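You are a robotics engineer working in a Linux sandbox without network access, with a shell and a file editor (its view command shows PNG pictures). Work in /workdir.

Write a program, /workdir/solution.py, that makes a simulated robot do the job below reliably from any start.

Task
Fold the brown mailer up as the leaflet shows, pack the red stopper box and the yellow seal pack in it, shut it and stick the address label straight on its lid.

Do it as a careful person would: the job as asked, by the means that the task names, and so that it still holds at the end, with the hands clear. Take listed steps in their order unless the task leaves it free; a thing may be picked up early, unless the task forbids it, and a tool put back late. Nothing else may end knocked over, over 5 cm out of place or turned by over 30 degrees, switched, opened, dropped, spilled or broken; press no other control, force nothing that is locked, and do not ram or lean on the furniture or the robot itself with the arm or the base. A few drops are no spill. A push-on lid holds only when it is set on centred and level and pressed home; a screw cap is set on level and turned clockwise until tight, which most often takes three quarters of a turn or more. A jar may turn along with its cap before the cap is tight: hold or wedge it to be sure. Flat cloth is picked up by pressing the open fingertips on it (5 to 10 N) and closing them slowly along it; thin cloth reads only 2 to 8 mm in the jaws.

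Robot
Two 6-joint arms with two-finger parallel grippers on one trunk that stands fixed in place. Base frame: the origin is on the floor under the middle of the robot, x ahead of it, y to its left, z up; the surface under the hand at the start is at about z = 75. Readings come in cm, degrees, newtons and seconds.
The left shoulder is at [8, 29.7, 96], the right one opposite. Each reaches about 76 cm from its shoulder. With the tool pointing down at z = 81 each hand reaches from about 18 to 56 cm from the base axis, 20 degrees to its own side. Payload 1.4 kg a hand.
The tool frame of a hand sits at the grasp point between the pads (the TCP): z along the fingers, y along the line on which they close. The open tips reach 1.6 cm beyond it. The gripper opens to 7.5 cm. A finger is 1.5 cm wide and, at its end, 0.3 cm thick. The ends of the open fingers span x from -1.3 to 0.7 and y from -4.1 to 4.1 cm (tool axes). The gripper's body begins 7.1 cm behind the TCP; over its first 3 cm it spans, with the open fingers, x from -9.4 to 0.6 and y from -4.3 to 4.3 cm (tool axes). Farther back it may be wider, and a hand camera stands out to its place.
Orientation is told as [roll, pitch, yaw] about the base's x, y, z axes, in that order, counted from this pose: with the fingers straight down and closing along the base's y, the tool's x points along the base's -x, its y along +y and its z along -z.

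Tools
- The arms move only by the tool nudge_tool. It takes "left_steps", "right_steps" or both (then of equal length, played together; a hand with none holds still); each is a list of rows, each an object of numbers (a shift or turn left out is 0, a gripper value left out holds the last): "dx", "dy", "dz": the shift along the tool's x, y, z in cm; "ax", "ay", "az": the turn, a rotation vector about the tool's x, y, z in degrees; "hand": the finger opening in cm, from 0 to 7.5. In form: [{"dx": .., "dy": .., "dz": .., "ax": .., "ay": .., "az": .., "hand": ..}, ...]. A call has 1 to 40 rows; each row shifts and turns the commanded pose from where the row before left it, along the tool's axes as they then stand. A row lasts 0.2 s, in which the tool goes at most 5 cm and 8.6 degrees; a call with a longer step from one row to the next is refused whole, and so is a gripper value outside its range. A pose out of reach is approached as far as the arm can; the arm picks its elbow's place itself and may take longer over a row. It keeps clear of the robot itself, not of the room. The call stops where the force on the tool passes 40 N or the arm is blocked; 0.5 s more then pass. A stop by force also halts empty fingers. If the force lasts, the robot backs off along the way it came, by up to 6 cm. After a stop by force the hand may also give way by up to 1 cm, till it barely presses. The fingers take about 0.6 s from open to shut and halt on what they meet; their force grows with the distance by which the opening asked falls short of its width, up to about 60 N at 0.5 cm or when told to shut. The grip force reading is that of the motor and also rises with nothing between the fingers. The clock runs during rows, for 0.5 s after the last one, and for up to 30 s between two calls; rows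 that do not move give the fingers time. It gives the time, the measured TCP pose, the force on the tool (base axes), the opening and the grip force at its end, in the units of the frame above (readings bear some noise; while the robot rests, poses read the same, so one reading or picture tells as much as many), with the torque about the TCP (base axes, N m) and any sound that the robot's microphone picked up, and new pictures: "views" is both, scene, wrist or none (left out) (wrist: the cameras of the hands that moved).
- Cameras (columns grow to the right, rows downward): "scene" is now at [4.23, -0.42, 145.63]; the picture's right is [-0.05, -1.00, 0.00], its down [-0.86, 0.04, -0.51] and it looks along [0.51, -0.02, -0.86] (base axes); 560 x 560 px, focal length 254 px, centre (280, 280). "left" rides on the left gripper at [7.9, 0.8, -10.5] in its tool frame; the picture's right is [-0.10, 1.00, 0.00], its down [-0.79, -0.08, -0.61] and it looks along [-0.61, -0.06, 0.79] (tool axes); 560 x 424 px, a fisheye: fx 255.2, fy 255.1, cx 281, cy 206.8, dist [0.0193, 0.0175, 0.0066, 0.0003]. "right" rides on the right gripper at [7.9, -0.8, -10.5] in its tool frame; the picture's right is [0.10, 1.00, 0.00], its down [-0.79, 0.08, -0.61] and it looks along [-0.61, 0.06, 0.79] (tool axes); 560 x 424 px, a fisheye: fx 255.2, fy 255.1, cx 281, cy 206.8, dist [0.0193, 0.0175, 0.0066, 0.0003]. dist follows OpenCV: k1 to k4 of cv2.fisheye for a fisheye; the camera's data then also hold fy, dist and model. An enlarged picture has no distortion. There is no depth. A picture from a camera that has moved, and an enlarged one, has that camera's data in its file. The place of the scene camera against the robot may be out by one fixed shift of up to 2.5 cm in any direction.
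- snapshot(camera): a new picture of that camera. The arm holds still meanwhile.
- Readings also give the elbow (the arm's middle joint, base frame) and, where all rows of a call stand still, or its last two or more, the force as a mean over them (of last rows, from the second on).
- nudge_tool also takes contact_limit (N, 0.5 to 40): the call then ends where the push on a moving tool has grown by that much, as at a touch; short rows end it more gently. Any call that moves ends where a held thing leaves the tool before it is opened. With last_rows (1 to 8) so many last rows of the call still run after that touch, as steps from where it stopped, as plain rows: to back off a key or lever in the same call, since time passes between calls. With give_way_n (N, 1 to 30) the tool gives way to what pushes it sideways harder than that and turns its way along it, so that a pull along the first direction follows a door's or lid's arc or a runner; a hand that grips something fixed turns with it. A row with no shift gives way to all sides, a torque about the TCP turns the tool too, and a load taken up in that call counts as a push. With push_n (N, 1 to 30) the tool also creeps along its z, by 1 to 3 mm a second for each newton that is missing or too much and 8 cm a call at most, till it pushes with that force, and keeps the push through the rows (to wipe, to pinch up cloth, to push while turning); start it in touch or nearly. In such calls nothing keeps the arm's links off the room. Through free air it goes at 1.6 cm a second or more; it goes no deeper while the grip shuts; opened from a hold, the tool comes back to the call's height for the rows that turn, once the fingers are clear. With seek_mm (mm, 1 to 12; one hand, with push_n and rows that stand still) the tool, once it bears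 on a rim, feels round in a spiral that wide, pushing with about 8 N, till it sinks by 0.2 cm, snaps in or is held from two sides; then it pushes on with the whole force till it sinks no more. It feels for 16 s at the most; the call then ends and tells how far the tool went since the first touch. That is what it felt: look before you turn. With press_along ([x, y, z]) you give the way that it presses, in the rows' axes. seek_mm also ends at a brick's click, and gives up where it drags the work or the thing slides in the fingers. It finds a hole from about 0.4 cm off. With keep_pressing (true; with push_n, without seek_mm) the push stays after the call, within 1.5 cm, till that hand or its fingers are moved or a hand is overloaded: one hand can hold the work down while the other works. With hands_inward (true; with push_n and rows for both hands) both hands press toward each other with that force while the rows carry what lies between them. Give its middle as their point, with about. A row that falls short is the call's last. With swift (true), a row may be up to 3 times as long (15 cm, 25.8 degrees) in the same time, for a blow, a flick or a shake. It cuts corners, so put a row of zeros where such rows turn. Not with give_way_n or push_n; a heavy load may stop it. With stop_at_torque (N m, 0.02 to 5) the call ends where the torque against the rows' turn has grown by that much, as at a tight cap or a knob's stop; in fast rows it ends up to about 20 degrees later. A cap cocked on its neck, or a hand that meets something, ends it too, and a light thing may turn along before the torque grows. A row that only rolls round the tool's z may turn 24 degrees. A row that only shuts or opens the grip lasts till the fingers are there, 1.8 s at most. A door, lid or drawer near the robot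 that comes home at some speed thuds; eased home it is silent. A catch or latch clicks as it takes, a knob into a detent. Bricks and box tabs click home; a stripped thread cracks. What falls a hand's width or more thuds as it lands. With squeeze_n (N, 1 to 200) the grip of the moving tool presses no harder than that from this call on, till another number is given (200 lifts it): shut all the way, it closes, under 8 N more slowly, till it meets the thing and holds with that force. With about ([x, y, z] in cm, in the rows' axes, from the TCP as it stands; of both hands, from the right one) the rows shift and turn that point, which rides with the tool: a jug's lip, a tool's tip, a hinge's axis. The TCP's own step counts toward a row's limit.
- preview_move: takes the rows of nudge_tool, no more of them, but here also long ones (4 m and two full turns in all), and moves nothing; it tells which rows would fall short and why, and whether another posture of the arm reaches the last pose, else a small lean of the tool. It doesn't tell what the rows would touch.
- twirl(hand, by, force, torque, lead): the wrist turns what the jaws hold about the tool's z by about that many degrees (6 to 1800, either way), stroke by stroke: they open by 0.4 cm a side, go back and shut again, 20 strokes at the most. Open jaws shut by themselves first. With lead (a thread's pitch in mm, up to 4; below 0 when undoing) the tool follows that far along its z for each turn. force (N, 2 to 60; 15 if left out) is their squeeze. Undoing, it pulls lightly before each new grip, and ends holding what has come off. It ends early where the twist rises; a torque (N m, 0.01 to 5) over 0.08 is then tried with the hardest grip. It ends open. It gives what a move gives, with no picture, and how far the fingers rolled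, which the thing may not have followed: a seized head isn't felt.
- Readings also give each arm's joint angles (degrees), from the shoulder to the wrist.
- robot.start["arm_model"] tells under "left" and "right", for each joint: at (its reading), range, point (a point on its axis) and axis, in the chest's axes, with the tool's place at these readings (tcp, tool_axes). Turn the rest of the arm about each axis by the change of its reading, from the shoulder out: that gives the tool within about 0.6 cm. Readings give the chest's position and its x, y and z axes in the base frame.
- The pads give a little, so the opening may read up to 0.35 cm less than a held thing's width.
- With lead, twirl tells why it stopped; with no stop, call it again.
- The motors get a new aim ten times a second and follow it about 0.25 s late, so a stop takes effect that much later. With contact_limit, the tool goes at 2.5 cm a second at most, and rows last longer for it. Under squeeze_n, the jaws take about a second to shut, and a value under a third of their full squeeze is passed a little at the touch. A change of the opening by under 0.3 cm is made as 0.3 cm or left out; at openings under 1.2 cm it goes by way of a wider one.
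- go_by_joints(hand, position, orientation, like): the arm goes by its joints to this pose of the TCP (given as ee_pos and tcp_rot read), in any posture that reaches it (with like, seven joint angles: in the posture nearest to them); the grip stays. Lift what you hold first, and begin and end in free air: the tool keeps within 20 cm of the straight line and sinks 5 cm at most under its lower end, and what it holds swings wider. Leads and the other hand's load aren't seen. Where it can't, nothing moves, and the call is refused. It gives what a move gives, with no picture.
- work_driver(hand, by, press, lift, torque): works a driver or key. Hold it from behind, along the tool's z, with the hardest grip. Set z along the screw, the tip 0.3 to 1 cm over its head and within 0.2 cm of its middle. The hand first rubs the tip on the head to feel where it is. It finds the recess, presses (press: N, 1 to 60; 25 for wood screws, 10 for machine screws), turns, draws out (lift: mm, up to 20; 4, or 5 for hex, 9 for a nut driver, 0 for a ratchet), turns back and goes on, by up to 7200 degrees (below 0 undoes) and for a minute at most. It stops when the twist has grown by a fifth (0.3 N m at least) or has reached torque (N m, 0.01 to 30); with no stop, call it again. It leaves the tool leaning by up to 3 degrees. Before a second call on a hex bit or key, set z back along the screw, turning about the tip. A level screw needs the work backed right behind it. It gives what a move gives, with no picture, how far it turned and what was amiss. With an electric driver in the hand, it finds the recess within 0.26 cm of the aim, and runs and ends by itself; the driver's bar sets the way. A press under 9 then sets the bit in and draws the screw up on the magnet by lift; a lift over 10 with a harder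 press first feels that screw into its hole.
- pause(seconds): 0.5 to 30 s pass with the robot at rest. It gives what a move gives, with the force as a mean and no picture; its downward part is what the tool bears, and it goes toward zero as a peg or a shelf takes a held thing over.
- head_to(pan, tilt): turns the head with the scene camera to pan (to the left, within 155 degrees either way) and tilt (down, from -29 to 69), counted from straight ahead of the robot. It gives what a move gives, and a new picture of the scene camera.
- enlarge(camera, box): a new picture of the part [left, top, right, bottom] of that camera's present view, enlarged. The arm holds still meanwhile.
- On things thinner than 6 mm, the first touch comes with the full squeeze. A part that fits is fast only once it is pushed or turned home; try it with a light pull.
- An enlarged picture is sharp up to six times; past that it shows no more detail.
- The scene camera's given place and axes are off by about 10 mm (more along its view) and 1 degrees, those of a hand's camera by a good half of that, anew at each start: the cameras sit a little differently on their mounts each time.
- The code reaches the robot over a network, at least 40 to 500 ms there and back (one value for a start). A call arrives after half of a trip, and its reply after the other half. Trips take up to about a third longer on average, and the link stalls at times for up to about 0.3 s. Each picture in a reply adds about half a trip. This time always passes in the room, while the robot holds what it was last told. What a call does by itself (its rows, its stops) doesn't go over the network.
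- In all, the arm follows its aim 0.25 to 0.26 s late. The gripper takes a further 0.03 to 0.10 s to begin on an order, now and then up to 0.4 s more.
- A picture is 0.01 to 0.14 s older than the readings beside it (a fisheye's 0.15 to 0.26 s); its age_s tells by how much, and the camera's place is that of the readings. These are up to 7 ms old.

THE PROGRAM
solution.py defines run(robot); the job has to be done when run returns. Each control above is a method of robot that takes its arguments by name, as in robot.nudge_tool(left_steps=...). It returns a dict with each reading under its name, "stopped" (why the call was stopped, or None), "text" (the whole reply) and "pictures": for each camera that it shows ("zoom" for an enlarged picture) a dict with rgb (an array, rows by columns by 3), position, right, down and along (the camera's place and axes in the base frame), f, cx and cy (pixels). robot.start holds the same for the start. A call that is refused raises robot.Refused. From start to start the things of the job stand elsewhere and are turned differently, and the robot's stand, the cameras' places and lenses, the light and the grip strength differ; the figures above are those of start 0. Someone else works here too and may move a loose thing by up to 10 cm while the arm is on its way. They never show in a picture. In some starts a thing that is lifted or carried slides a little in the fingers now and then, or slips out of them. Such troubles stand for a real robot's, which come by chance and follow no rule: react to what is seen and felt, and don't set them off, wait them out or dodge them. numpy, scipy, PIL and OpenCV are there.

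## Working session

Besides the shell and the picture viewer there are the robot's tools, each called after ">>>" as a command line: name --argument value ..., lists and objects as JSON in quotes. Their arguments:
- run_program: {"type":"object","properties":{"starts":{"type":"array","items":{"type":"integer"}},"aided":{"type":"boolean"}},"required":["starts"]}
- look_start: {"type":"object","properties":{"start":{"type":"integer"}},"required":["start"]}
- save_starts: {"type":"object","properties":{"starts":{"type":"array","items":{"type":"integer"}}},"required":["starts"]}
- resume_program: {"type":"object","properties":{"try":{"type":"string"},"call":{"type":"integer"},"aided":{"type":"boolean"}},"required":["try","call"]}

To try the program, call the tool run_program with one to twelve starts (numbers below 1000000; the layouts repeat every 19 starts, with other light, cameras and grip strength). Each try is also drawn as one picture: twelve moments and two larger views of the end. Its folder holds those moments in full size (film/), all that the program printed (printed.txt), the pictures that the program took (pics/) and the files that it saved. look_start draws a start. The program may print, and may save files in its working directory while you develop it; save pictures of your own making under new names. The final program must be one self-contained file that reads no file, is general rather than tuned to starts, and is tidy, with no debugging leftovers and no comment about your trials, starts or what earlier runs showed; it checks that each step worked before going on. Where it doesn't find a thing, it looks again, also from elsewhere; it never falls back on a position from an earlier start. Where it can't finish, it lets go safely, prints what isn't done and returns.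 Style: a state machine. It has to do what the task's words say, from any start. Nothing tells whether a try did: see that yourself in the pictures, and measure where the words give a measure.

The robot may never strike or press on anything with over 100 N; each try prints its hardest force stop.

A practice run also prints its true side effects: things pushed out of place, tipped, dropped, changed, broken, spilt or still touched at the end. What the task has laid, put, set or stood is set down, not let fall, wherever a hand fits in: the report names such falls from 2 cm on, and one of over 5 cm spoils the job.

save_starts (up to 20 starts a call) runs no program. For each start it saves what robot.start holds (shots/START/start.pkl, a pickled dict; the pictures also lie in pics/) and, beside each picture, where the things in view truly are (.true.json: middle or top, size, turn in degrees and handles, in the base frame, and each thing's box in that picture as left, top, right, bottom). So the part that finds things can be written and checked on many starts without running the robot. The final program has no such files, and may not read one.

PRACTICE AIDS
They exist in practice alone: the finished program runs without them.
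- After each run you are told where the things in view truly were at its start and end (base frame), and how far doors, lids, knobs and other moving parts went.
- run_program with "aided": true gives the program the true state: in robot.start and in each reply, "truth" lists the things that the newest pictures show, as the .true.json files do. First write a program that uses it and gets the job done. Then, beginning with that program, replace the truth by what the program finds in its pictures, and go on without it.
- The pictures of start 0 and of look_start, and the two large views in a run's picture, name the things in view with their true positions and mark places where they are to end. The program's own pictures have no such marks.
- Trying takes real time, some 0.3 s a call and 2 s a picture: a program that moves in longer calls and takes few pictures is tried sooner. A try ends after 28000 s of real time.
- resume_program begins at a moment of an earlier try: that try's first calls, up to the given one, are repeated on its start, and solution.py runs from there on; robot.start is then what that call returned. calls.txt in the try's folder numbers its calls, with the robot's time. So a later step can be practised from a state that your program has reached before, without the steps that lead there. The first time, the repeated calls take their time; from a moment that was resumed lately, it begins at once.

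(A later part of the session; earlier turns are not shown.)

View /workdir/runs/049_start1143/film.png

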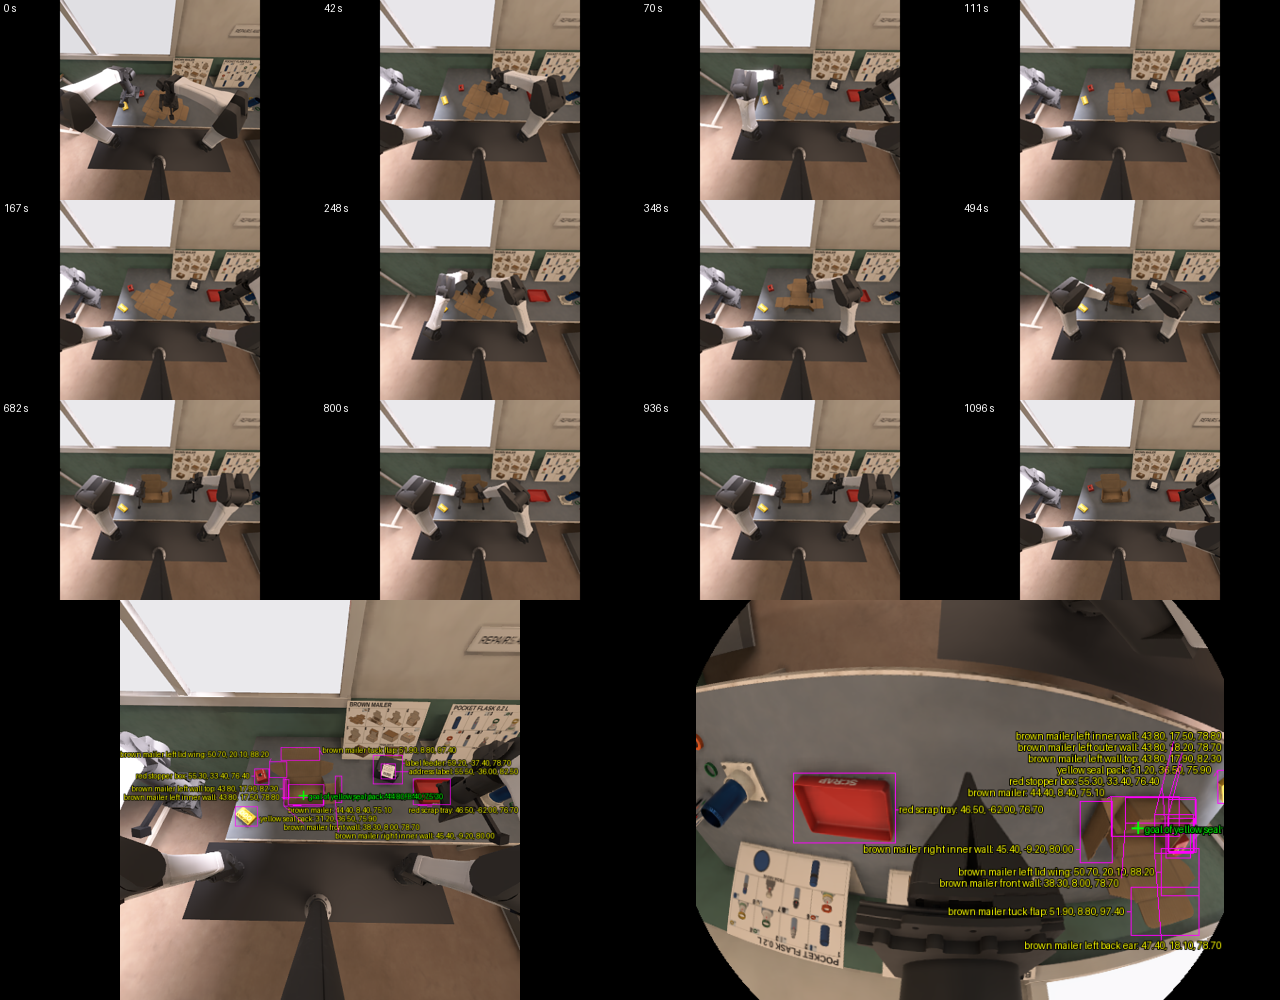

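```bash
cd /workdir/dev; sed -n '320,562p' fin/g_job.py
```

```text
        "survey": ("finding the things", 4),
        "fold_back_ears": ("the back ears", 16),
        "raise_front_wall": ("the front wall", 7),
        "fold_front_ears": ("the front ears", 8),
        "roll_left_side": ("the back and left walls", 7),
        "roll_right_side": ("the right wall", 6),
        "pack": ("packing", 14),
        "shut_lid": ("shutting the lid", 7),
        "stick_label": ("the label", 6),
    }

    def __init__(self, robot):
        super().__init__(robot)
        self.visits, self.latched, self.bad_notches = Counter(), set(), None

    def run(self):
        state = self.survey
        while state:
            name = state.__name__
            self.visits[state] += 1
            note("==", name, self.visits[state], "t", self.arms.now["time"])
            if self.visits[state] > self.STATES[name][1]:
                self.give_up(name)
                return
            try:
                self.park()
                state = state()
            except (Trouble, *FAILED_FITS) as trouble:
                print(f"Trouble in {name}: {trouble}")
                note("TROUBLE", trouble, "" if isinstance(trouble, Trouble) else __import__("traceback").format_exc())
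                self.let_go()

    def give_up(self, name):
        self.let_go()
        undone = list(self.STATES.values())[list(self.STATES).index(name):]
        print("Not done:", "; ".join(step for step, _ in undone))

    def survey(self):
        """Find everything, get cameras and hands to agree, and choose where each step is done."""
        self.room = None
        for gaze in GAZES:
            self.eyes.gaze = gaze
            self.eyes.wide()
            self.shape = self.eyes.find_blank()
            if self.shape:
                break
        else:
            raise Trouble("did not find the flat mailer")
        sightings = {hand: self.sight(hand) for hand in SIDE}
        self.confirm()
        self.expect(place=self.place + self.eyes.calibrate(sightings, self.shape))
        label = self.eyes.search(self.eyes.find_label)
        if label is None:
            raise Trouble("did not find the label")
        self.room = self.eyes.map_room(self.shape, [self.find(name) for name in SIZES], label)
        self.plan()
        return self.fold_back_ears

    def sight(self, hand):
        seen = []
        for spot, lean in POSTURES:
            if len(seen) < 3:
                self.travel(hand, Side.of(hand, np.zeros(3)).tip(spot, lean))
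                seen += filter(None, [self.eyes.sight(hand, self.shape)])
        self.park(hand)
        if len(seen) < 2:
            raise Trouble(f"the {hand} hand's camera did not see the mailer")
        return seen

    def plan(self):
        half_done = card_points({**OPEN_BOX, **flap("right", 0, 0, 0)})[::3]
        wishes = {"back ears": ((35, 2, 0), FLAT, both_ears_needs),
                  "front wall": ((43, 2, 0), FLAT, front_wall_needs, FRONT_WALL_WAYS),
                  "front ears": ((37, 0, 0), FLAT, front_ears_needs),
                  "lid": ((43, 7, 0), card_points(OPEN_BOX)[::3], lid_needs)}
        self.stations = {name: self.room.station(*wish) for name, wish in wishes.items()}
        self.stations["left side"] = self.room.station(self.stations["front ears"] + (3, 0, 0), FLAT, left_side_needs)
        self.stations["right side"] = self.room.station(self.stations["lid"], half_done, right_side_needs)
        note("stations", *self.stations.values())
        scoop = poses_of(side_scoop(Side.of("left", self.stations["left side"])))
        places = [self.stations[name] for name in ("front wall", "front ears", "left side")]
        self.zone = np.vstack([sweep(FLAT, places), put(half_done, self.stations["right side"]),
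                               [pose.p + vec(x, 1, 0) for pose in scoop for x in (-1, 2, 5)]])

    def fold_back_ears(self):
        self.look(both("back ear", (0, 110)))
        flat = [hand for hand in SIDE if self.angle(hand + " back ear") < 74]
        if not flat:
            return self.raise_front_wall
        for hand, lean in itertools.product(flat, (4, 14)):
            if self.room.allows(back_ear_needs(hand, lean, self.place)):
                self.clear([self.place])
                self.fold_back_ear(hand, lean)
                return self.fold_back_ears
        hand, goal = OTHER[flat[0]], self.stations["back ears"]
        if len(flat) == 1 and self.room.allows([Need(hand, from_above(ear_grip(self.side(hand))))]):
            self.clear([goal])
            self.haul(hand, ear_grip(self.side(hand)), goal)
            self.release(hand)
        else:
            self.shove(*next_shove(self.room, self.place, goal, self.bad_notches))
        return self.fold_back_ears

    def shove(self, pair, goal):
        """Two fingertips in notches take the flat blank toward goal, a stretch at a time, as long as it follows."""
        note("shove", pair, goal)
        self.clear([goal])
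        self.bad_notches = pair
        self.together({hand: peg_entry(hand, pair, self.place) for hand in SIDE})
        places, drift = between(self.place, goal), np.zeros(3)
        for first in range(0, len(places) - 1, 3):
            stretch = places[first:first + 4]
            self.arms.move({hand: peg_drag(hand, pair, stretch - drift) for hand in SIDE}, 1.2)
            self.expect(place=stretch[-1])
            self.look()
            note("stretch", stretch[-1], self.place - stretch[-1], *[self.arms.point(h, LOW_CORNER) - peg_spot(p, self.place) for h, p in zip(SIDE, pair)])
            if not near(self.place, stretch[-1], (2.7, 2.7, 9)):
                break
            drift += (self.place - stretch[-1]) * (0.6, 0.6, 0)
        else:
            self.bad_notches = None
        self.arms.move({hand: peg_exit(hand, pair, stretch[-1]) for hand in SIDE}, 1.5)

    def fold_back_ear(self, hand, lean):
        ear, holder = hand + " back ear", OTHER[hand]
        self.reach(holder, ear_hold(self.side(holder), lean), confirm=True)
        self.look()
        for drag in (5, 6.5, 8):
            if self.angle(ear) < 8:
                self.reach(hand, ear_lift(self.side(hand), lean, drag))
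                self.expect({ear: 10})
                self.look({ear: (0, 35)})
        if self.angle(ear) < 8:
            raise Trouble(f"the {ear} did not come up")
        self.reach(hand, ear_fold(self.side(hand), lean))
        self.expect({ear: 88})
        self.lift_off(holder)

    def raise_front_wall(self):
        self.look({"front wall": (0, 110 if "front wall" in self.shape.angles else 10)})
        wall, station = self.angle("front wall"), self.stations["front wall"]
        if wall > (84.5 if self.visits[self.raise_front_wall] < 4 else 80):
            return self.fold_front_ears
        hand, lean = self.room.choose(FRONT_WALL_WAYS, front_wall_needs, station)
        holder, flat = OTHER[hand], wall < 28
        if flat or not self.room.allows(wall_fold_needs(hand, self.place)):
            self.clear([station])
            self.haul_by_ear(holder, lean, station)
            if flat:
                self.start_front_wall(hand)
            else:
                self.release(holder)
        self.reach(holder, base_hold(self.side(holder)))
        if not flat:
            self.reach(hand, [(2, [wall_finger(self.side(hand), u, z) for u, z in ((-14.7, 7), (-13.5, 2))])])
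        self.look({"front wall": (0, 110)})
        if self.angle("front wall") < 26:
            raise Trouble("the front wall did not come up")
        self.work(hand, wall_fold(self.side(hand), max(36, self.angle("front wall")), wall > 70))
        self.expect({"front wall": 88, **both("front ear", -20)})
        self.lift_off(holder, 11)
        self.park()
        self.look(both("front ear", (-50, 10)))
        return self.raise_front_wall

    def start_front_wall(self, hand):
        """The other hand tips the blank up by its ear, so that a finger gets under the front wall and can bend it."""
        holder = OTHER[hand]
        above, under = wall_scoop(self.side(hand))
        level = self.arms.aim(holder)
        self.reach(hand, [above])
        self.arms.go(holder, nose_up(self.side(holder), level), speed=0.6)
        self.work(hand, [under])
        self.arms.go(holder, shifted(level, self.side(holder).along(-0.5, 0, 0)), speed=0.6)
        self.expect({"front wall": 22}, self.place + (0.7, 0, 0))
        self.release(holder)
        approach, (speed, press) = front_hold(self.side(holder))
        self.reach(holder, [approach])
        self.arms.move({holder: press, hand: wall_prop(self.side(hand))}, speed)
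        self.look({"front wall": (0, 45)})
        self.work(hand, wall_start(self.side(hand)))
        self.expect({"front wall": 38})
        self.lift_off(holder, 4)

    def fold_front_ears(self):
        self.look(both("front ear", (-50, 110)))
        open_ears = [hand for hand in SIDE if self.angle(hand + " front ear") < 70]
        if not open_ears:
            return self.roll_left_side
        hand = open_ears[0]
        ear, holder, station = hand + " front ear", OTHER[hand], self.stations["front ears"]
        self.clear([station])
        self.haul_by_ear(holder, 8, station)
        strokes = front_ear_fold(self.side(hand), max(10, self.angle(ear)))
        self.reach(hand, strokes[:2])
        self.check_hold(hand)
        self.work(hand, strokes[2:])
        self.expect({ear: 86})
        self.release(holder)
        return self.fold_front_ears

    def side_is_done(self, hand, more=()):
        self.look({**dict(more), **flap(hand, (0, 92), (0, 95), (-10, 110))})
        if hand in self.latched and self.angle(hand + " outer wall") > 80:
            self.expect({**flap(hand, 90, 90, 90), hand + " front ear": 90, hand + " back ear": 90})
            return True
        self.latched.discard(hand)
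        return False

    def roll_left_side(self):
        if self.side_is_done("left", {"back wall": (0, 95)}):
            return self.roll_right_side
        self.clear([self.stations["left side"]])
        self.raise_back_wall()
        self.roll_side("left", 15)
        self.release("right")
        return self.roll_left_side

    def raise_back_wall(self):
        """The left hand starts the back wall by its ear; the right one takes over and holds it upright."""
        first = self.angle("back wall") < 22
        if first:
            station = self.stations["front ears"]
            if not near(self.place, station, (1.5, 2.5, 7)):
                self.haul_by_ear("left", 8, station)
                self.release("left")
            side = self.side("left")
            grip = self.take("left", ear_grip(side, -2))
            self.arms.go("left", *[back_wall_at(side, grip, 0, angle) for angle in (0, 15, 38)], speed=0.8)
            self.expect({"back wall": 37})
            self.look({"back wall": (15, 50)})
        side, start = self.side("right"), self.angle("back wall")
        grip = self.take("right", ear_grip(side, start - 36, start), confirm=not first)
        self.arms.go("right", back_wall_at(side, grip, start, start), speed=0.8)
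        if first:
            self.release("left", 0, 7)
            aside = self.arms.aim("left").p + side.along(-3, -10, 3)
            self.arms.withdraw("left", Pose(aside, self.side("left").tool(0, 10, 20)))
        slide, aim = np.clip(self.stations["left side"][0] - self.place[0], 0, 4), 88
        steps = zip(np.linspace(start, aim, 5), np.linspace(0, slide, 5))
        self.arms.go("right", *[back_wall_at(side, grip, start, angle, 4, shift) for angle, shift in steps], speed=0.8)
        self.expect({"back wall": 87}, self.place + (0.8 * slide, 0, 0))
        for tolerance in (1.5, 2, 2.5, 3.5):
```

```bash
cd /workdir/dev; awk '/^def side_scoop/{f=1} /^def wing_grip|^def wing_fold/{f=0} f' fin/f_moves.py | head -90; cd /workdir/runs/049_start1143; sed -n '/^291 == roll_right_side 1/,/^332 ==/p' log.txt | cut -c1-200
```

```text
def side_scoop(side):
    above, down, under = (side.tip((-0.5, w, z), (0, 40, 15)) for w, z in ((27, 8), (26, 2.5), (22.4, 3)))
    return [(3, [above]), (1.5, [down, under])]


def side_roll(side):
    """The inner finger raises a side flap and turns it over the ears while the outer one keeps the wall upright."""
    rising = ((19.7, 7.4, 42, 2, 0.7, 0.7), (15.8, 10.5, 45, 5, 1.3, 0), (12, 11.3, 45, 6.7, 1.5, -0.5),
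              (8.7, 11, 45, 6.7, 1.7, -1))
    way = [side.tip((-0.5, w, z), (0, out, 32), opening, -1, (0, -inward, up))
           for w, z, out, opening, inward, up in rising]
    way += [side.tip((-0.5, 10, z), (0, out, 32), opening, 1, (0, -4, -2))
            for z, out, opening in ((5.2, 45, 6.7), (5, 27, 6.1), (4.4, 8, 5.4))]
    return [(1, way)]


def side_clinch(side):
    """The fingers slide down both faces of the rolled wall and shut on it, low down."""
    down = [side.tip((u, 10, z), (0, 0, back), opening, 1, (0, -2, -3))
            for u, z, back, opening in ((-0.5, 3, 32, 4.8), (1.5, 1.7, 38, 4.6))]
    closing = [side.tip((1.5, 10, 1.9), (0, 0, 38), opening, 1) for opening in (3.5, 2.5, 1.5)]
    return [(0.8, down), (0.5, closing + [side.tip((1.5, 9.5, 1.9), (0, 0, 38))])]


def palm(side, force, opening=0, z=1.2):
    """The gripper's body presses on the top of a side wall."""
    pose = side.tip((1.5, 9.5, z), (0, 0, 38), opening)
    return pushing(side.hand, pose, -force * EZ, pose.p + pose.R @ vec(0.6, 0, -7.1))


def packing_way(grasp, place, v):
    """Poses that bring an item from the left of the open box over its wall, past the lid's wing, to above its seat."""
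    return [setting(grasp, vec(*put(vec(u, across, 0), place)[:2], place[2]), height)
            for u, across, height in ((-1.5, 24, 10.7), (-2.6, 20, 10.7), (-2.6, v, 10.7), (0.4, v, 9.2))]


def slant(angle):
    """The direction that leans from the upright toward the robot by angle, in the mailer's axes."""
    return vec(-np.sin(np.radians(angle)), 0, np.cos(np.radians(angle)))


291 == roll_right_side 1 t 580.60
292   look 0.71 [42.7,2.6,-22.4] right outer wall 4 right wall top 0 right inner wall 0
293    . l t589 tip [46.5,11.5,84.1] F [1.4,-0.1,0.9] o 4.00
294   T Linner 96
294   look 0.70 [42.7,2.6,-22.4]
295    . l t590 tip [46.6,11.4,78.2] F [0.7,-0.7,-0.9] o 4.00
296    . l t593 tip [46.5,11.5,77.9] F [0.3,0.1,-0.9] o 0.90
297    . l t594 tip [45.4,13.9,78.0] F [1.0,-1.1,0.0] o 0.90
298    . l t595 tip [43.7,16.4,78.0] F [3.7,-1.5,-0.4] o 0.90
299   T M [43.8,6.7,75.3] -1.0 1; Lwall  84
299   look 0.66 [43.5,6.6,-0.6]
300    . r t599 tip [43.2,-20.4,82.9] F [-2.2,0.2,-0.1] o 0.00
301    . l t601 tip [43.2,17.7,77.7] F [0.7,-0.2,0.5] o 0.90
302    . r t603 tip [42.9,-15.6,77.6] F [1.0,-0.9,-0.7] o 0.00
303    . l t604 tip [43.1,16.6,77.9] F [-2.3,3.3,0.7] o 0.90
304   T M [43.4,7.1,75.3] 0.0 1; Linner 97; Rinner 4; Rwall  4; Router 14
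304   look 0.70 [43.1,7.1,0.3] right outer wall 16
305    . r t612 tip [42.7,2.1,80.0] F [-0.2,-1.5,0.7] o 5.36
306   T M [43.3,7.7,75.2] 0.0 0; Lwall  83; Rfear 107; Rbear 91; Router 5; bwall 86
306   look 0.67 [43.0,7.5,-0.2] right wall top 87 right inner wall 55
307    . r t615 tip [43.8,0.5,76.2] F [-3.8,-2.9,2.7] o 4.79
308    . r t617 tip [44.3,-2.2,76.2] F [-1.1,0.2,0.6] o 0.20
309   T M [43.8,7.6,75.3] 1.0 0; Rfear 89; Rbear 83; Rwall  64; Rinner 3
309   look 0.79 [43.6,7.6,1.6]
310    . r t618 tip [44.3,-2.2,76.2] F [-0.3,0.9,0.9] o 0.25
311    . r t622 tip [44.4,-2.3,75.7] F [-3.4,-0.2,17.1] o 0.29
312    . r t625 tip [44.4,-2.3,75.7] F [-3.4,-0.6,13.0] o 0.32
313    . r t627 tip [44.5,-2.2,75.9] F [-4.5,-4.4,0.7] o 0.32
314    . r t628 tip [44.6,-1.9,75.9] F [-1.2,-2.0,1.0] o 0.22
315   T M [44.0,7.8,75.2] 2.0 0; Rfear 90; fwall 90
315   look 0.82 [43.7,7.6,2.2]
316    . r t630 tip [44.6,-2.0,75.9] F [-0.8,0.2,0.1] o 0.27
317    . r t634 tip [44.5,-2.0,75.7] F [-3.3,-0.5,17.0] o 0.27
318    . r t637 tip [44.6,-2.1,75.7] F [-1.1,2.5,16.7] o 0.29
319    . r t639 tip [44.6,-1.9,75.9] F [-2.0,-1.4,0.7] o 0.29
320    . r t640 tip [44.6,-1.8,75.9] F [-0.9,-1.4,1.9] o 0.20
321   T Rfear 91; Rbear 84
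321   look 0.82 [43.7,7.7,2.2]
322    . r t642 tip [44.6,-1.8,75.9] F [-1.1,0.1,-0.7] o 0.25
323    . r t647 tip [44.5,-2.1,75.6] F [-2.9,-0.6,19.4] o 0.27
324    . r t650 tip [44.5,-2.1,75.6] F [-2.4,0.6,22.0] o 0.29
325    . r t652 tip [44.6,-1.8,75.9] F [-2.4,-3.0,0.4] o 0.29
326    . r t654 tip [44.6,-1.8,75.9] F [-1.7,-0.8,2.0] o 0.20
327    . r t655 tip [44.6,-1.9,75.8] F [1.2,-0.4,1.3] o 2.20
328    . r t656 tip [44.3,-2.0,77.6] F [-1.2,-1.4,0.5] o 2.20
329    . r t658 tip [44.2,-2.0,84.5] F [-0.2,0.4,-0.5] o 3.01
330    . l t658 tip [43.3,17.2,78.0] F [0.2,0.9,0.2] o 0.90
331    . l t659 tip [43.3,17.2,78.0] F [1.2,-0.5,0.7] o 3.01
332    . l t661 tip [43.3,17.2,84.7] F [0.1,0.0,-0.8] o 3.01
332 == roll_right_side 2 t 660.70
```

```bash
cd /workdir/dev; cat /tmp/v1.py; python /tmp/v1.py 049_start1143:304 049_start1143:306 049_start1143:309 049_start1143:335; for s in 1141 1142 1144 1146 1147 1149 1150 1151 1152 1157 1158; do echo "-- $s"; sed -n '/== roll_right_side 1/,/== roll_right_side 2/p' /workdir/runs/049_start$s/log.txt | grep -B4 -A3 'right outer wall [0-9]*$' | grep -v ' l t' | cut -c1-150 | tail -6; done
```

```text
import pickle,sys,cv2,numpy as np
ims=[]
for a in sys.argv[1:]:
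    run,c=a.split(':');L=pickle.load(open('/workdir/runs/045_start%s/log.pkl'%run if len(run)<5 else '/workdir/runs/%s/log.pkl'%run,'rb'))
    for p in L[int(c)-1][2]['pictures'].values():
        im=p['rgb'];ims.append(cv2.resize(im,(int(im.shape[1]*420/im.shape[0]),420)))
rows=[np.hstack(ims[i:i+3]) for i in range(0,len(ims),3)];w=max(r.shape[1] for r in rows)
cv2.imwrite('/tmp/v.png',np.vstack([np.pad(r,((0,0),(0,w-r.shape[1]),(0,0))) for r in rows])[...,::-1])
-- 1141
214    . r t479 tip [42.3,-16.3,77.8] F [0.5,-2.0,0.0] o 0.00
216   T M [43.5,6.3,75.5] -1.0 1; Rinner 6; Rwall  6; Router 12
216   look 0.75 [43.9,6.3,0.2] right outer wall 14
217    . r t488 tip [43.0,0.6,80.8] F [-5.5,-6.4,4.1] o 5.40
218   T M [43.6,7.3,75.2] 0.0 0; Rinner 12; Rwall  99; Router 90; Rfear 90
218   look 0.69 [43.8,6.9,-0.5] right wall top 92 right inner wall 10
-- 1142
230    . r t536 tip [44.6,-14.8,78.0] F [2.4,-0.7,-1.6] o 0.00
232   T M [45.7,8.1,75.4] 0.0 1; Rinner 5; Rwall  6; Router 11
232   look 0.73 [45.8,8.1,0.2] right outer wall 13
233    . r t545 tip [45.4,1.7,80.5] F [-2.5,-3.3,3.0] o 5.36
234   T M [45.9,9.0,75.2] 0.0 0; Rwall  99; Rinner 10; Router 90; Rfear 90
234   look 0.66 [45.9,8.7,-0.0] right wall top 87 right inner wall 15
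-- 1144
242    . r t563 tip [42.5,-16.1,78.2] F [1.8,-0.1,-1.7] o 0.00
244   T M [44.2,6.2,75.4] -1.0 1; Rinner 6; Rwall  7; Router 13
244   look 0.76 [43.9,6.5,0.7] right outer wall 15
245    . r t573 tip [43.0,1.3,81.5] F [-1.6,-4.8,1.7] o 5.41
246   T M [44.3,6.9,75.2] 0.0 0; Linner 98; Rinner 14; Rwall  100; Rfear 90; Router 90; Rbear 92
246   look 0.64 [43.9,6.9,0.5] right wall top 60 right inner wall 55
-- 1146
244    . r t480 tip [40.5,-16.5,78.1] F [0.7,-0.2,-0.6] o 0.00
246   T M [43.0,5.8,75.4] -5.0 1; Rinner 6; Rwall  7; Router 13
246   look 0.77 [43.1,5.9,-4.8] right outer wall 15
247    . r t489 tip [42.3,-0.9,80.2] F [-2.2,-3.9,1.9] o 5.36
248   T M [43.2,6.6,75.2] -5.0 0; Linner 91; Rwall  98; Rinner 10; Router 90; Rfear 90
248   look 0.73 [43.1,6.4,-5.1] right wall top 93 right inner wall 55
-- 1147
228    . r t484 tip [42.5,-17.9,78.5] F [0.4,-0.8,0.3] o 0.00
230   T M [43.7,5.2,75.4] 0.0 1; Rinner 5; Rwall  6; Router 11
230   look 0.74 [43.8,5.1,0.4] right outer wall 14
231    . r t493 tip [43.0,-1.1,80.5] F [-3.8,-4.8,3.5] o 5.37
232   T M [43.8,6.0,75.2] 1.0 0; Rwall  99; Rinner 11; Rfear 90; Router 90
232   look 0.71 [43.9,5.8,0.2] right wall top 72 right inner wall 30
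-- 1149
214    . r t526 tip [42.0,-16.3,77.6] F [-0.8,-0.6,1.4] o 0.00
216   T M [42.9,7.2,75.4] 0.0 1; Rinner 4; Rwall  5; Router 9
216   look 0.72 [42.8,7.1,-0.2] right outer wall 12
217    . r t536 tip [42.7,0.5,80.2] F [-1.2,-3.5,1.9] o 5.38
218   T M [43.0,7.9,75.2] 0.0 0; Rwall  99; Rinner 12; Router 90; Rfear 90
218   look 0.63 [42.8,7.6,-0.1] right wall top 87 right inner wall 17
-- 1150
239    . r t514 tip [43.5,-16.0,78.2] F [1.2,0.5,-0.3] o 0.00
241   T M [42.9,7.1,75.5] 5.0 1; Linner 90; Rinner 5; Rwall  6; Router 11
241   look 0.77 [43.0,7.2,4.6] right outer wall 13
242    . r t523 tip [43.2,1.5,80.8] F [1.5,-1.2,1.8] o 5.37
243   T M [42.9,8.1,75.2] 6.0 0; Rinner 13; Rwall  100; Router 90; Rfear 90; Rbear 91
243   look 0.72 [42.9,7.9,4.7] right wall top 85 right inner wall 17
-- 1151
211    . r t467 tip [41.6,-13.7,78.3] F [-0.4,0.2,-0.1] o 0.00
213   T M [42.7,9.2,75.4] 0.0 1; Rinner 6; Rwall  7; Router 12
213   look 0.70 [42.9,9.3,1.0] right outer wall 14
214    . r t476 tip [42.2,2.9,80.5] F [-3.9,-7.1,3.1] o 5.40
215   T M [42.9,10.0,75.2] 1.0 0; Rwall  99; Rinner 11; Router 90; Rfear 90
215   look 0.63 [43.0,10.0,1.4] right wall top 92 right inner wall 72
-- 1152
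351    . r t802 tip [41.4,-16.0,77.7] F [1.3,-0.2,-0.9] o 0.00
353   T M [42.2,6.7,75.4] 0.0 2; Rinner 6; Rwall  6; Router 10
353   look 0.70 [42.1,7.0,0.6] right outer wall 13
354    . r t812 tip [41.8,-0.2,80.0] F [-0.4,-2.8,1.7] o 5.40
355   T M [42.3,7.6,75.1] 1.0 0; Rwall  99; Rinner 10; Router 90; Rfear 90; fwall 89
355   look 0.70 [42.1,7.5,0.4] right wall top 60 right inner wall 42
-- 1157
247    . r t512 tip [41.7,-15.7,77.7] F [1.0,0.1,-0.7] o 0.00
249   T M [43.1,7.1,75.5] -1.0 1; Rinner 6; Rwall  6; Router 11
249   look 0.73 [43.0,7.1,0.3] right outer wall 14
250    . r t521 tip [42.6,0.8,80.5] F [-2.0,-2.7,1.9] o 5.37
251   T M [43.3,8.0,75.2] 0.0 0; Rwall  99; Rinner 10; Lwall  84; Rfear 90; Router 90
251   look 0.64 [43.1,7.7,0.1] right wall top 88 right inner wall 55
-- 1158
282    . r t629 tip [43.5,-18.0,78.3] F [1.9,-0.9,-1.5] o 0.00
284   T M [44.1,5.0,75.3] 1.0 1; Rinner 5; Rwall  6; Router 11
284   look 0.70 [44.0,5.0,1.0] right outer wall 14
285    . r t638 tip [43.5,-1.2,80.7] F [-2.5,-3.6,2.1] o 5.38
285 TROUBLE test: after roll 
286    . r t639 tip [43.6,-1.3,80.9] F [1.2,0.3,-0.5] o 5.38
```

View /tmp/v.png

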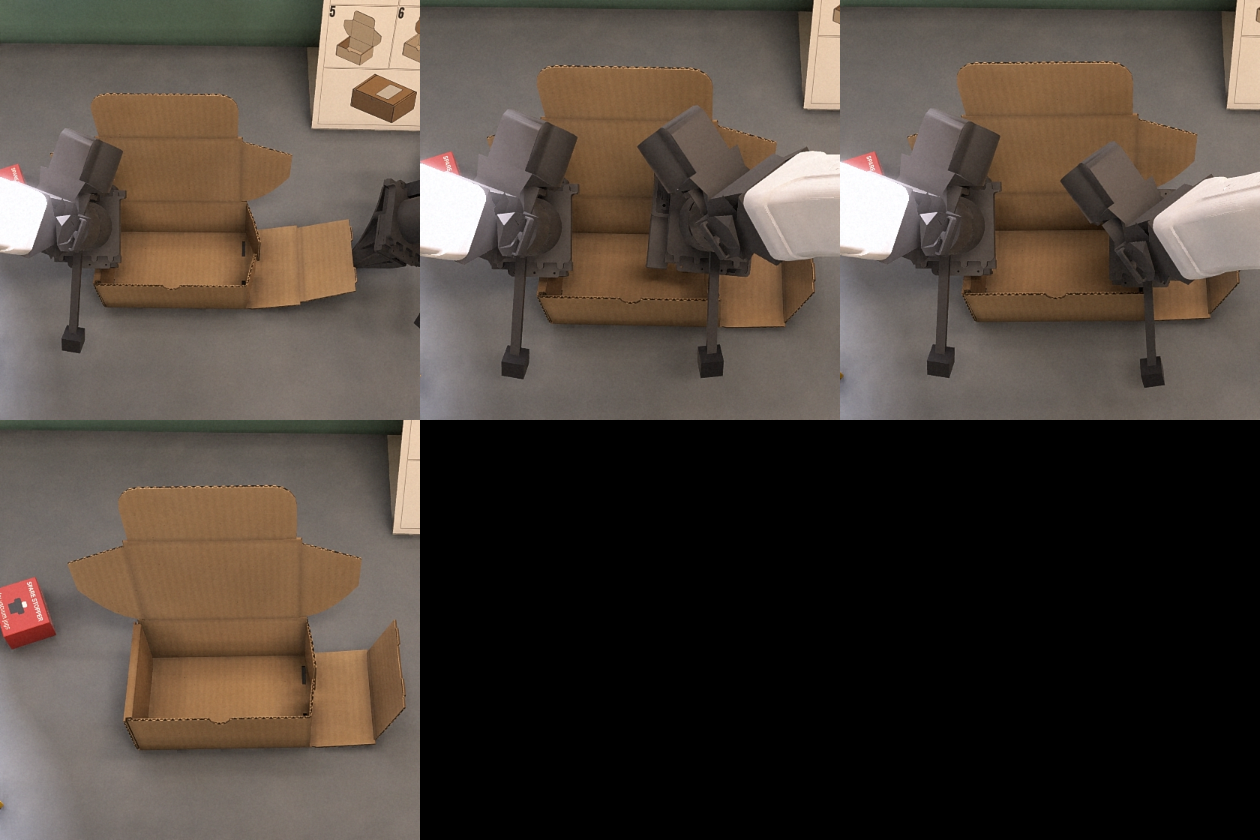

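```bash
cd /workdir/dev; cat fin/c_arms.py | sed -n '1,175p'; cd /workdir/runs/049_start1143; sed -n '/^232   T/,/^238   look/p' log.txt | cut -c1-200;  sed -n '/^275   look/,/^291 ==/p' log.txt | cut -c1-200
```

```text
# ---- Moving the arms ----

Shortfall = namedtuple("Shortfall", "row missing why")


def parking(hand):
    return Pose(vec(22, 40 * SIDE[hand], 100), DOWN, 0)


def rows_through(poses):
    """The rows of nudge_tool that lead from the first of the poses through the others."""
    rows = []
    for a, b in zip(poses, poses[1:]):
        row = dict(zip(("dx", "dy", "dz", "ax", "ay", "az"), np.r_[(b.p - a.p) @ a.R, rotvec(a.R.T @ b.R)].tolist()))
        rows.append(row if b.opening is None else {**row, "hand": float(b.opening)})
    return rows


def shortfalls(reply):
    """For each hand that the robot halted short of a row's end: the row, the distance and angle missing, and why."""
    found = {key.split()[0]: re.search(r"row (\d+)(.*?)(?:short by ([\d.]+) cm and ([\d.]+)|$)", str(value))
             for key, value in reply.items() if "out of reach" in key}
    return {hand: Shortfall(int(match[1]) - 1, vec(match[3] or 0, match[4] or 0), match[2])
            for hand, match in found.items() if match}


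class Arms:
    """The two arms. Poses are true ones: what the motors read is put right by the joints' skew and an offset."""

    def __init__(self, robot):
        self.robot, self.now, self.clicks, self.unsure = robot, dict(robot.start), 0, set()
        self.skew = {hand: np.zeros(6) for hand in SIDE}
        self.offset = {hand: np.zeros(3) for hand in SIDE}
        self.told = {hand: self.reading(hand) for hand in SIDE}

    def call(self, name, **arguments):
        try:
            reply = getattr(self.robot, name)(**arguments)
        except self.robot.Refused as refusal:
            raise Trouble(f"the robot refused a call: {refusal}") from refusal
        self.now.update(reply)
        self.clicks += "click" in str(reply.get("heard"))
        return reply

    def reading(self, hand):
        return Pose(np.array(self.now[hand + "_ee_pos"], float), from_rpy(self.now[hand + "_tcp_rot"]))

    def opening(self, hand):
        return self.now[hand + "_opening"]

    def as_true(self, hand, pose):
        return shifted(bent(hand, pose, self.skew[hand]), self.offset[hand])

    def as_read(self, hand, pose):
        return bent(hand, shifted(pose, -self.offset[hand]), -self.skew[hand])

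    def joints(self, hand, pose):
        """What the motors read with the hand at pose, and the least room to a limit."""
        return joints_for(hand, pose.p - self.offset[hand], pose.R, self.skew[hand])

    def pose(self, hand):
        """Where the hand is."""
        return self.as_true(hand, self.reading(hand))

    def aim(self, hand):
        """Where the hand was last told to be."""
        return opened(self.as_true(hand, self.told[hand]), None)

    def point(self, hand, offset):
        """Where a point that rides with the tool is now."""
        pose = self.pose(hand)
        return pose.p + pose.R @ offset

    def balls(self, hand):
        return pose_balls(hand, opened(self.pose(hand), self.opening(hand)))

    def told_balls(self, hand):
        """The arm as the robot reckons it when it keeps its arms apart."""
        return pose_balls(hand, opened(self.told[hand], self.opening(hand)))

    def cover(self):
        """Balls round all that the two arms may hide from a camera."""
        centres, radii = (np.concatenate(part) for part in zip(*map(self.balls, SIDE)))
        return centres, radii + np.where(radii > 3, 1.1, 0.3)

    def spare(self, hand, pose):
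        """How far the arm, with its hand at pose, is from its joints' limits and from the robot's body."""
        q, room = self.joints(hand, pose)
        return room, own_room(*arm_balls(hand, q, max(4, pose.opening or 0)), hand) if room > 0 else -np.inf

    def may_descend(self, hand, pose):
        """Ask the robot whether it would let the hand come down to a pose that is near its body."""
        if self.opening(hand) < pose.opening - 0.5:
            self.grip(hand, pose.opening)
        way = [self.as_read(hand, shifted(pose, shift)) for shift in ((6, 0, 10), (0, 0, 4.5), (-0.5, 0, -0.5))]
        start, goal = (joints_for(hand, p, R)[0] for p, R, _ in (self.told[hand], way[0]))
        way = [self.told[hand]] + [Pose(*chain(hand, q)[2:]) for q in np.linspace(start, goal, 8)[1:-1]] + way
        return "fall short" not in self.call("preview_move", **{hand + "_steps": rows_through(way)})["text"]

    def divide(self, ways, speed, spin):
        """Cut the ways into rows. Gives for each row the number of the pose that it heads for, and where it ends."""
        legs, ends, last = [], [], self.told
        for leg, poses in enumerate(zip(*ways.values())):
            goals = dict(zip(ways, poses))
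            cramped = any(own_room(*pose_balls(*goal), goal[0]) < 1.5 for goal in goals.items())
            limits = np.minimum((speed, spin), (0.8, 3.5)) if cramped else (speed, spin)
            count = max(1, int(np.ceil(np.max([apart(last[hand], goals[hand]) / limits for hand in ways]))))
            legs += [leg] * count
            shares = np.arange(1, count + 1) / count
            ends += [{hand: blend(last[hand], goals[hand], share, share) for hand in ways} for share in shares]
            last = goals
        return legs, ends

    def play(self, ways, speed, spin, options, misses=0):
        length = max(map(len, ways.values()))
        ways = {hand: way + way[-1:] * (length - len(way)) for hand, way in ways.items()}
        legs, ends = self.divide(ways, speed, spin)
        while ends:
            stops = [dict(self.told)] + ends[:40]
            rows = {hand + "_steps": rows_through([stop[hand] for stop in stops]) for hand in ways}
            reply = self.call("nudge_tool", **rows, **options)
            if reply["stopped"]:
                # A stop makes both hands' measured poses their commanded ones.
                meant, self.told = self.told, {hand: self.reading(hand) for hand in SIDE}
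                self.unsure.update(SIDE)
                row = re.search(r"row (\d+).*(left the tool|near the robot's body)", reply["stopped"])
                if not row or misses > 2:
                    raise Trouble(reply["stopped"])
                leg = legs[np.clip(int(row[1]) - 1, 0, len(legs) - 1)]
                rest = {hand: ways[hand][leg:] if hand in ways else [opened(meant[hand], None)] for hand in SIDE}
                return self.play(rest, min(speed, 1), spin, {}, misses + 1)
            short = shortfalls(reply)
            if short:
                row = min(shortfall.row for shortfall in short.values())
                self.told.update(stops[row + 1])
                rest = {hand: way[legs[row]:] for hand, way in ways.items()}
                for hand, (_, missing, why) in short.items():
                    start, end = stops[row][hand], stops[row + 1][hand]
                    self.told[hand] = blend(start, end, *np.maximum(1 - missing / (apart(start, end) + 1e-6), 0))
                    self.unsure.add(hand)
                if misses > 4:
                    raise OutOfReach("the way was out of reach")
                if "other arm" in why and len(ways) == 1 and misses < 2:
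                    self.make_way(OTHER[hand])
                else:
                    rest.update({hand: self.cut_short(hand, rest[hand]) for hand in short})
                return self.play(rest, speed, spin, options, misses + 1)
            self.told.update(stops[-1])
            legs, ends = legs[40:], ends[40:]

    def make_way(self, hand):
        """Lean a hand about its fingertips, away from the other arm."""
        pose, mine, other = opened(self.told[hand], None), self.told_balls(hand), self.told_balls(OTHER[hand])
        room, tip = room_between(mine, other), pose.p + pose.R @ TIP
        i, j = np.unravel_index(room.argmin(), room.shape)
        axis = unit(np.cross(mine[0][i] - tip, mine[0][i] - other[0][j]))
        note("make way", hand, axis, room.min())
        self.play({hand: [swung(pose, tip, turn(axis, 5))]}, 1, 2, {}, misses=4)

    def cut_short(self, hand, way):
        """The rest of a way whose first pose the hand has fallen short of, if it got near enough."""
        missed = [np.allclose(pose.p, way[0].p) for pose in way]
        if (apart(self.told[hand], way[0]) > ((1.2, 8) if missed[-1] else (3.5, 15))).any():
            raise OutOfReach("a pose was out of reach")
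        return [opened(self.told[hand], pose.opening) if skip else pose for pose, skip in zip(way, missed)]

    def move(self, ways, speed=3.0):
        """Take each hand through its poses, in rows of at most speed (cm)."""
        ways = {hand: [self.as_read(hand, pose) for pose in way] for hand, way in ways.items()}
        self.play(ways, speed, min(7, 2 + 2.5 * speed), {})

    def go(self, hand, *way, speed=3.0):
        self.move({hand: way}, speed)

    def withdraw(self, hand, *way, speed=3.0):
232   T M [39.8,0.4,75.9] -6.0 4; Linner 6; Router 6; Lwall  6; Louter 11; fwall 87
232   look 0.52 [39.8,0.1,-7.9] left outer wall 12
233    . l t478 tip [40.9,7.0,80.3] F [-0.5,4.5,3.9] o 5.44
234   T M [40.2,0.1,75.4] -8.0 1; Rbear 78; Linner 13; Lwall  99; Louter 90; Lfear 90; Router 5; Lbear 91; Rfear 80
234   look 0.63 [40.0,-0.3,-8.5] left wall top 57 left inner wall 55
235   !! stopped stopped in row 3 (left hand): the held thing left the tool; the commanded pose is now the measured one
235    . l t481 tip [41.6,7.5,79.5] F [0.2,-0.8,1.1] o 4.91
236    . l t482 tip [42.0,7.2,76.1] F [0.9,0.8,3.2] o 4.64
236    . r t482 tip [42.9,-10.6,78.3] F [-2.5,-2.1,4.0] o 0.20
237    . l t485 tip [42.6,9.0,76.3] F [0.6,-1.9,2.2] o 0.86
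238   T M [40.7,-0.4,75.2] -8.0 0; Linner 110; Rbear 81; Lbear 90; Lwall  70; Rfear 78; bwall 86
238   look 0.70 [40.5,-0.4,-7.9]
275   look 0.73 [40.5,-0.3,-7.8] back wall 87
276    . l t553 tip [40.5,5.1,86.9] F [-0.9,0.8,1.3] o 5.36
277   !! heard click, click
277    . l t554 tip [40.8,4.8,80.3] F [0.8,-0.3,0.9] o 5.36
278    . l t556 tip [43.0,3.7,78.1] F [-3.8,-4.0,7.3] o 4.72
279    . l t558 tip [44.1,7.3,77.3] F [1.9,-4.3,-0.2] o 0.00
280   T M [41.3,0.7,75.2] -12.0 0; Rbear 85; Linner 97; Lwall  82; fwall 88
280   look 0.75 [41.0,0.6,-11.5]
281    . l t559 tip [44.1,7.3,77.3] F [1.3,-3.4,0.1] o 0.00
282    . l t564 tip [43.6,7.4,75.2] F [-0.1,-7.5,7.5] o 0.00
283    . l t564 tip [43.7,6.9,75.4] F [0.4,-9.0,5.1] o 2.12
284    . l t567 tip [43.3,9.7,77.6] F [0.5,-2.2,-2.1] o 2.20
285    . l t568 tip [43.0,10.0,84.4] F [0.8,0.5,-1.2] o 3.01
286    . r t570 tip [42.7,-8.6,78.7] F [-0.2,-1.1,1.0] o 0.20
287    . r t570 tip [42.7,-8.6,78.7] F [0.0,-0.4,0.1] o 3.01
288    . r t572 tip [42.5,-8.8,86.3] F [-0.7,-1.3,-1.1] o 3.01
288 == roll_left_side 3 t 572.00
289    . l t576 tip [22.0,39.6,98.5] F [-0.6,-0.9,-0.8] o 0.00
290    . r t581 tip [22.1,-39.6,98.3] F [1.0,0.7,-0.3] o 0.00
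291   T M [43.0,2.7,75.1] -23.0 0; Lwall  83; Rbear 71
291   look 0.70 [42.7,2.5,-22.1] back wall 87 left outer wall 89 left wall top 91 left inner wall 88
291 == roll_right_side 1 t 580.60
```

```bash
cd /workdir/runs; grep -h '!! stopped' 04[5-9]_start*/log.txt | sed 's/^[0-9]* *//; s/row [0-9]*/row N/' | cut -c1-110 | sort | uniq -c; grep -l 'held thing left' 04[5-9]_start*/log.txt; cd 049_start1152; grep -n -B7 -A6 '!! stopped' log.txt | cut -c1-230; grep 'shove\|stretch\|TROUBLE' log.txt | cut -c1-200
```

```text
      4 !! stopped stopped in row N (left hand): the arm was blocked (arm near the robot's body); the commanded pose i
      1 !! stopped stopped in row N (left hand): the force on the tool passed its limit at 40 N (the readings are from
      5 !! stopped stopped in row N (left hand): the held thing left the tool; the commanded pose is now the measured 
      2 !! stopped stopped in row N (right hand): the force on the tool passed its limit at 40 N (the readings are fro
     10 !! stopped stopped in row N (right hand): the held thing left the tool; the commanded pose is now the measured
045_start570/log.txt
045_start575/log.txt
045_start582/log.txt
046_start764/log.txt
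046_start766/log.txt
046_start769/log.txt
047_start950/log.txt
047_start963/log.txt
047_start965/log.txt
047_start966/log.txt
049_start1142/log.txt
049_start1143/log.txt
049_start1144/log.txt
049_start1146/log.txt
049_start1152/log.txt
168-118   look 0.73 [38.8,4.7,-71.5]
169-118 stretch [38.5,5.2,-73.7] [0.3,-0.5,2.3] [-0.1,-0.1,-0.0] [0.6,0.2,-0.1]
170-119    . l t260 tip [47.6,17.9,75.2] F [8.1,-1.1,5.7] o 0.00
171-119    . r t260 tip [38.8,-13.5,75.1] F [-2.0,-2.1,2.0] o 0.00
172-120   T M [39.0,3.8,75.2] -53.0 0
173-120   look 0.79 [38.7,3.9,-53.2]
174-120 stretch [37.7,4.5,-56.7] [1.0,-0.6,3.5] [-0.2,-0.3,0.1] [0.2,0.7,-0.2]
175:121   !! stopped stopped in row 6 (left hand): the force on the tool passed its limit at 40 N (the readings are from after the stop); the commanded pose is now the measured one
176-121    . l t263 tip [44.1,19.5,75.0] F [0.9,0.3,0.1] o 0.00
177-121    . r t263 tip [39.8,-13.5,75.1] F [0.6,0.2,0.5] o 0.00
178-121 TROUBLE stopped in row 6 (left hand): the force on the tool passed its limit at 40 N (the readings are from after the stop); the commanded pose is now the measured one 
179-122    . r t264 tip [39.8,-13.5,75.1] F [1.0,1.3,0.9] o 0.00
180-123    . l t265 tip [44.0,19.5,75.0] F [0.3,-0.2,1.4] o 0.00
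181-124    . r t267 tip [39.3,-13.6,83.8] F [0.7,0.5,-0.3] o 0.00
--
203-141    . r t312 tip [31.4,-15.3,77.3] F [0.6,1.2,-0.3] o 0.00
204-142    . r t313 tip [31.4,-15.3,77.3] F [0.4,-0.4,0.1] o 0.00
205-143   T Rbear 11
206-143   look 0.80 [37.4,3.0,-46.7] right back ear 12
207-144   !! right hand out of reach, approached as far as the arm can row 1 (row 1: the arm would meet the robot's body; short by 0.6 cm and 3.0 degrees)
208-144    . r t315 tip [31.4,-15.3,77.3] F [0.4,1.1,0.4] o 0.00
209-145    . r t316 tip [31.8,-14.9,74.2] F [0.7,0.8,1.3] o 0.00
210:146   !! stopped stopped in row 4 (right hand): the force on the tool passed its limit at 40 N (the readings are from after the stop); the commanded pose is now the measured one
211-146    . r t318 tip [32.5,-14.3,74.6] F [0.2,-0.1,-0.1] o 0.00
212-146 TROUBLE stopped in row 4 (right hand): the force on the tool passed its limit at 40 N (the readings are from after the stop); the commanded pose is now the measured one 
213-147    . r t319 tip [32.4,-14.3,74.5] F [-0.1,-0.4,0.0] o 0.00
214-148    . l t320 tip [47.5,-0.2,75.8] F [-2.6,1.5,-0.4] o 0.00
215-149   !! right hand out of reach, approached as far as the arm can row 2 (row 2: the arm would meet the robot's body; short by 0.8 cm and 0.0 degrees)
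216-149    . r t321 tip [31.7,-14.7,74.4] F [-0.6,0.6,-0.7] o 0.00
--
425-320    . r t734 tip [43.6,-8.9,77.5] F [-3.0,-2.8,5.0] o 0.23
426-321   T M [39.8,1.0,75.2] 2.0 0; Linner 8; Router 1; Lwall  8; Louter 13
427-321   look 0.68 [39.6,0.9,1.6] left outer wall 16
428-322    . l t742 tip [38.6,6.8,80.9] F [-3.1,6.6,2.8] o 5.43
429-323   T M [39.9,0.6,75.2] 1.0 0; Rbear 92; Linner 15; Lwall  100; Lfear 90; Louter 90; Lbear 90
430-323   look 0.74 [39.7,0.6,1.5] left wall top 55 left inner wall 52
431-324    . l t746 tip [39.8,7.3,77.1] F [-2.3,1.4,4.8] o 4.64
432:325   !! stopped stopped in row 3 (left hand): the held thing left the tool; the commanded pose is now the measured one
433-325    . l t747 tip [39.8,7.9,77.1] F [0.7,0.2,0.0] o 3.38
434-326    . l t750 tip [40.3,9.2,77.4] F [0.3,-1.3,1.9] o 0.84
435-326    . r t750 tip [43.8,-9.4,77.6] F [-1.0,-1.3,3.4] o 0.23
436-327   T M [40.2,0.5,75.2] 1.0 0; Linner 106; Lwall  74; Router 0
437-327   look 0.81 [39.9,0.4,0.9]
438-328    . l t752 tip [40.3,9.2,77.4] F [-0.5,-1.4,0.5] o 0.91
28 shove (('front', -1), ('wing', 1)) [43.7,-3.8,-121.9]
73 stretch [43.7,-3.8,-121.9] [1.2,0.4,-0.0] [-1.1,-0.3,0.0] [-0.4,0.1,-0.2]
77 shove (('front', -1), ('wing', 1)) [42.9,15.3,-109.4]
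86 stretch [44.1,3.5,-117.9] [0.9,0.5,1.7] [-0.7,0.1,-0.1] [-0.5,0.3,-0.1]
88 stretch [43.3,10.6,-112.8] [0.6,0.2,0.6] [-0.8,0.0,-0.0] [-0.4,0.1,-0.1]
90 stretch [42.9,15.3,-109.4] [0.7,-2.1,-2.1] [-1.0,0.4,-0.0] [-1.2,3.4,0.3]
94 shove (('front', -1), ('wing', 1)) [38.7,7.0,-89.5]
103 stretch [40.0,8.5,-95.0] [1.2,-0.3,-3.9] [-0.6,-0.1,0.1] [-0.3,-0.2,-0.1]
105 stretch [38.7,7.0,-89.5] [0.4,-1.4,-2.9] [-0.5,0.1,0.1] [-0.6,-0.1,-0.1]
109 shove (('front', 1), ('wing', -1)) [35.0,2.0,0.0]
118 stretch [38.5,5.2,-73.7] [0.3,-0.5,2.3] [-0.1,-0.1,-0.0] [0.6,0.2,-0.1]
120 stretch [37.7,4.5,-56.7] [1.0,-0.6,3.5] [-0.2,-0.3,0.1] [0.2,0.7,-0.2]
121 TROUBLE stopped in row 6 (left hand): the force on the tool passed its limit at 40 N (the readings are from after the stop); the commanded pose is now the measured one 
146 TROUBLE stopped in row 4 (right hand): the force on the tool passed its limit at 40 N (the readings are from after the stop); the commanded pose is now the measured one 
```

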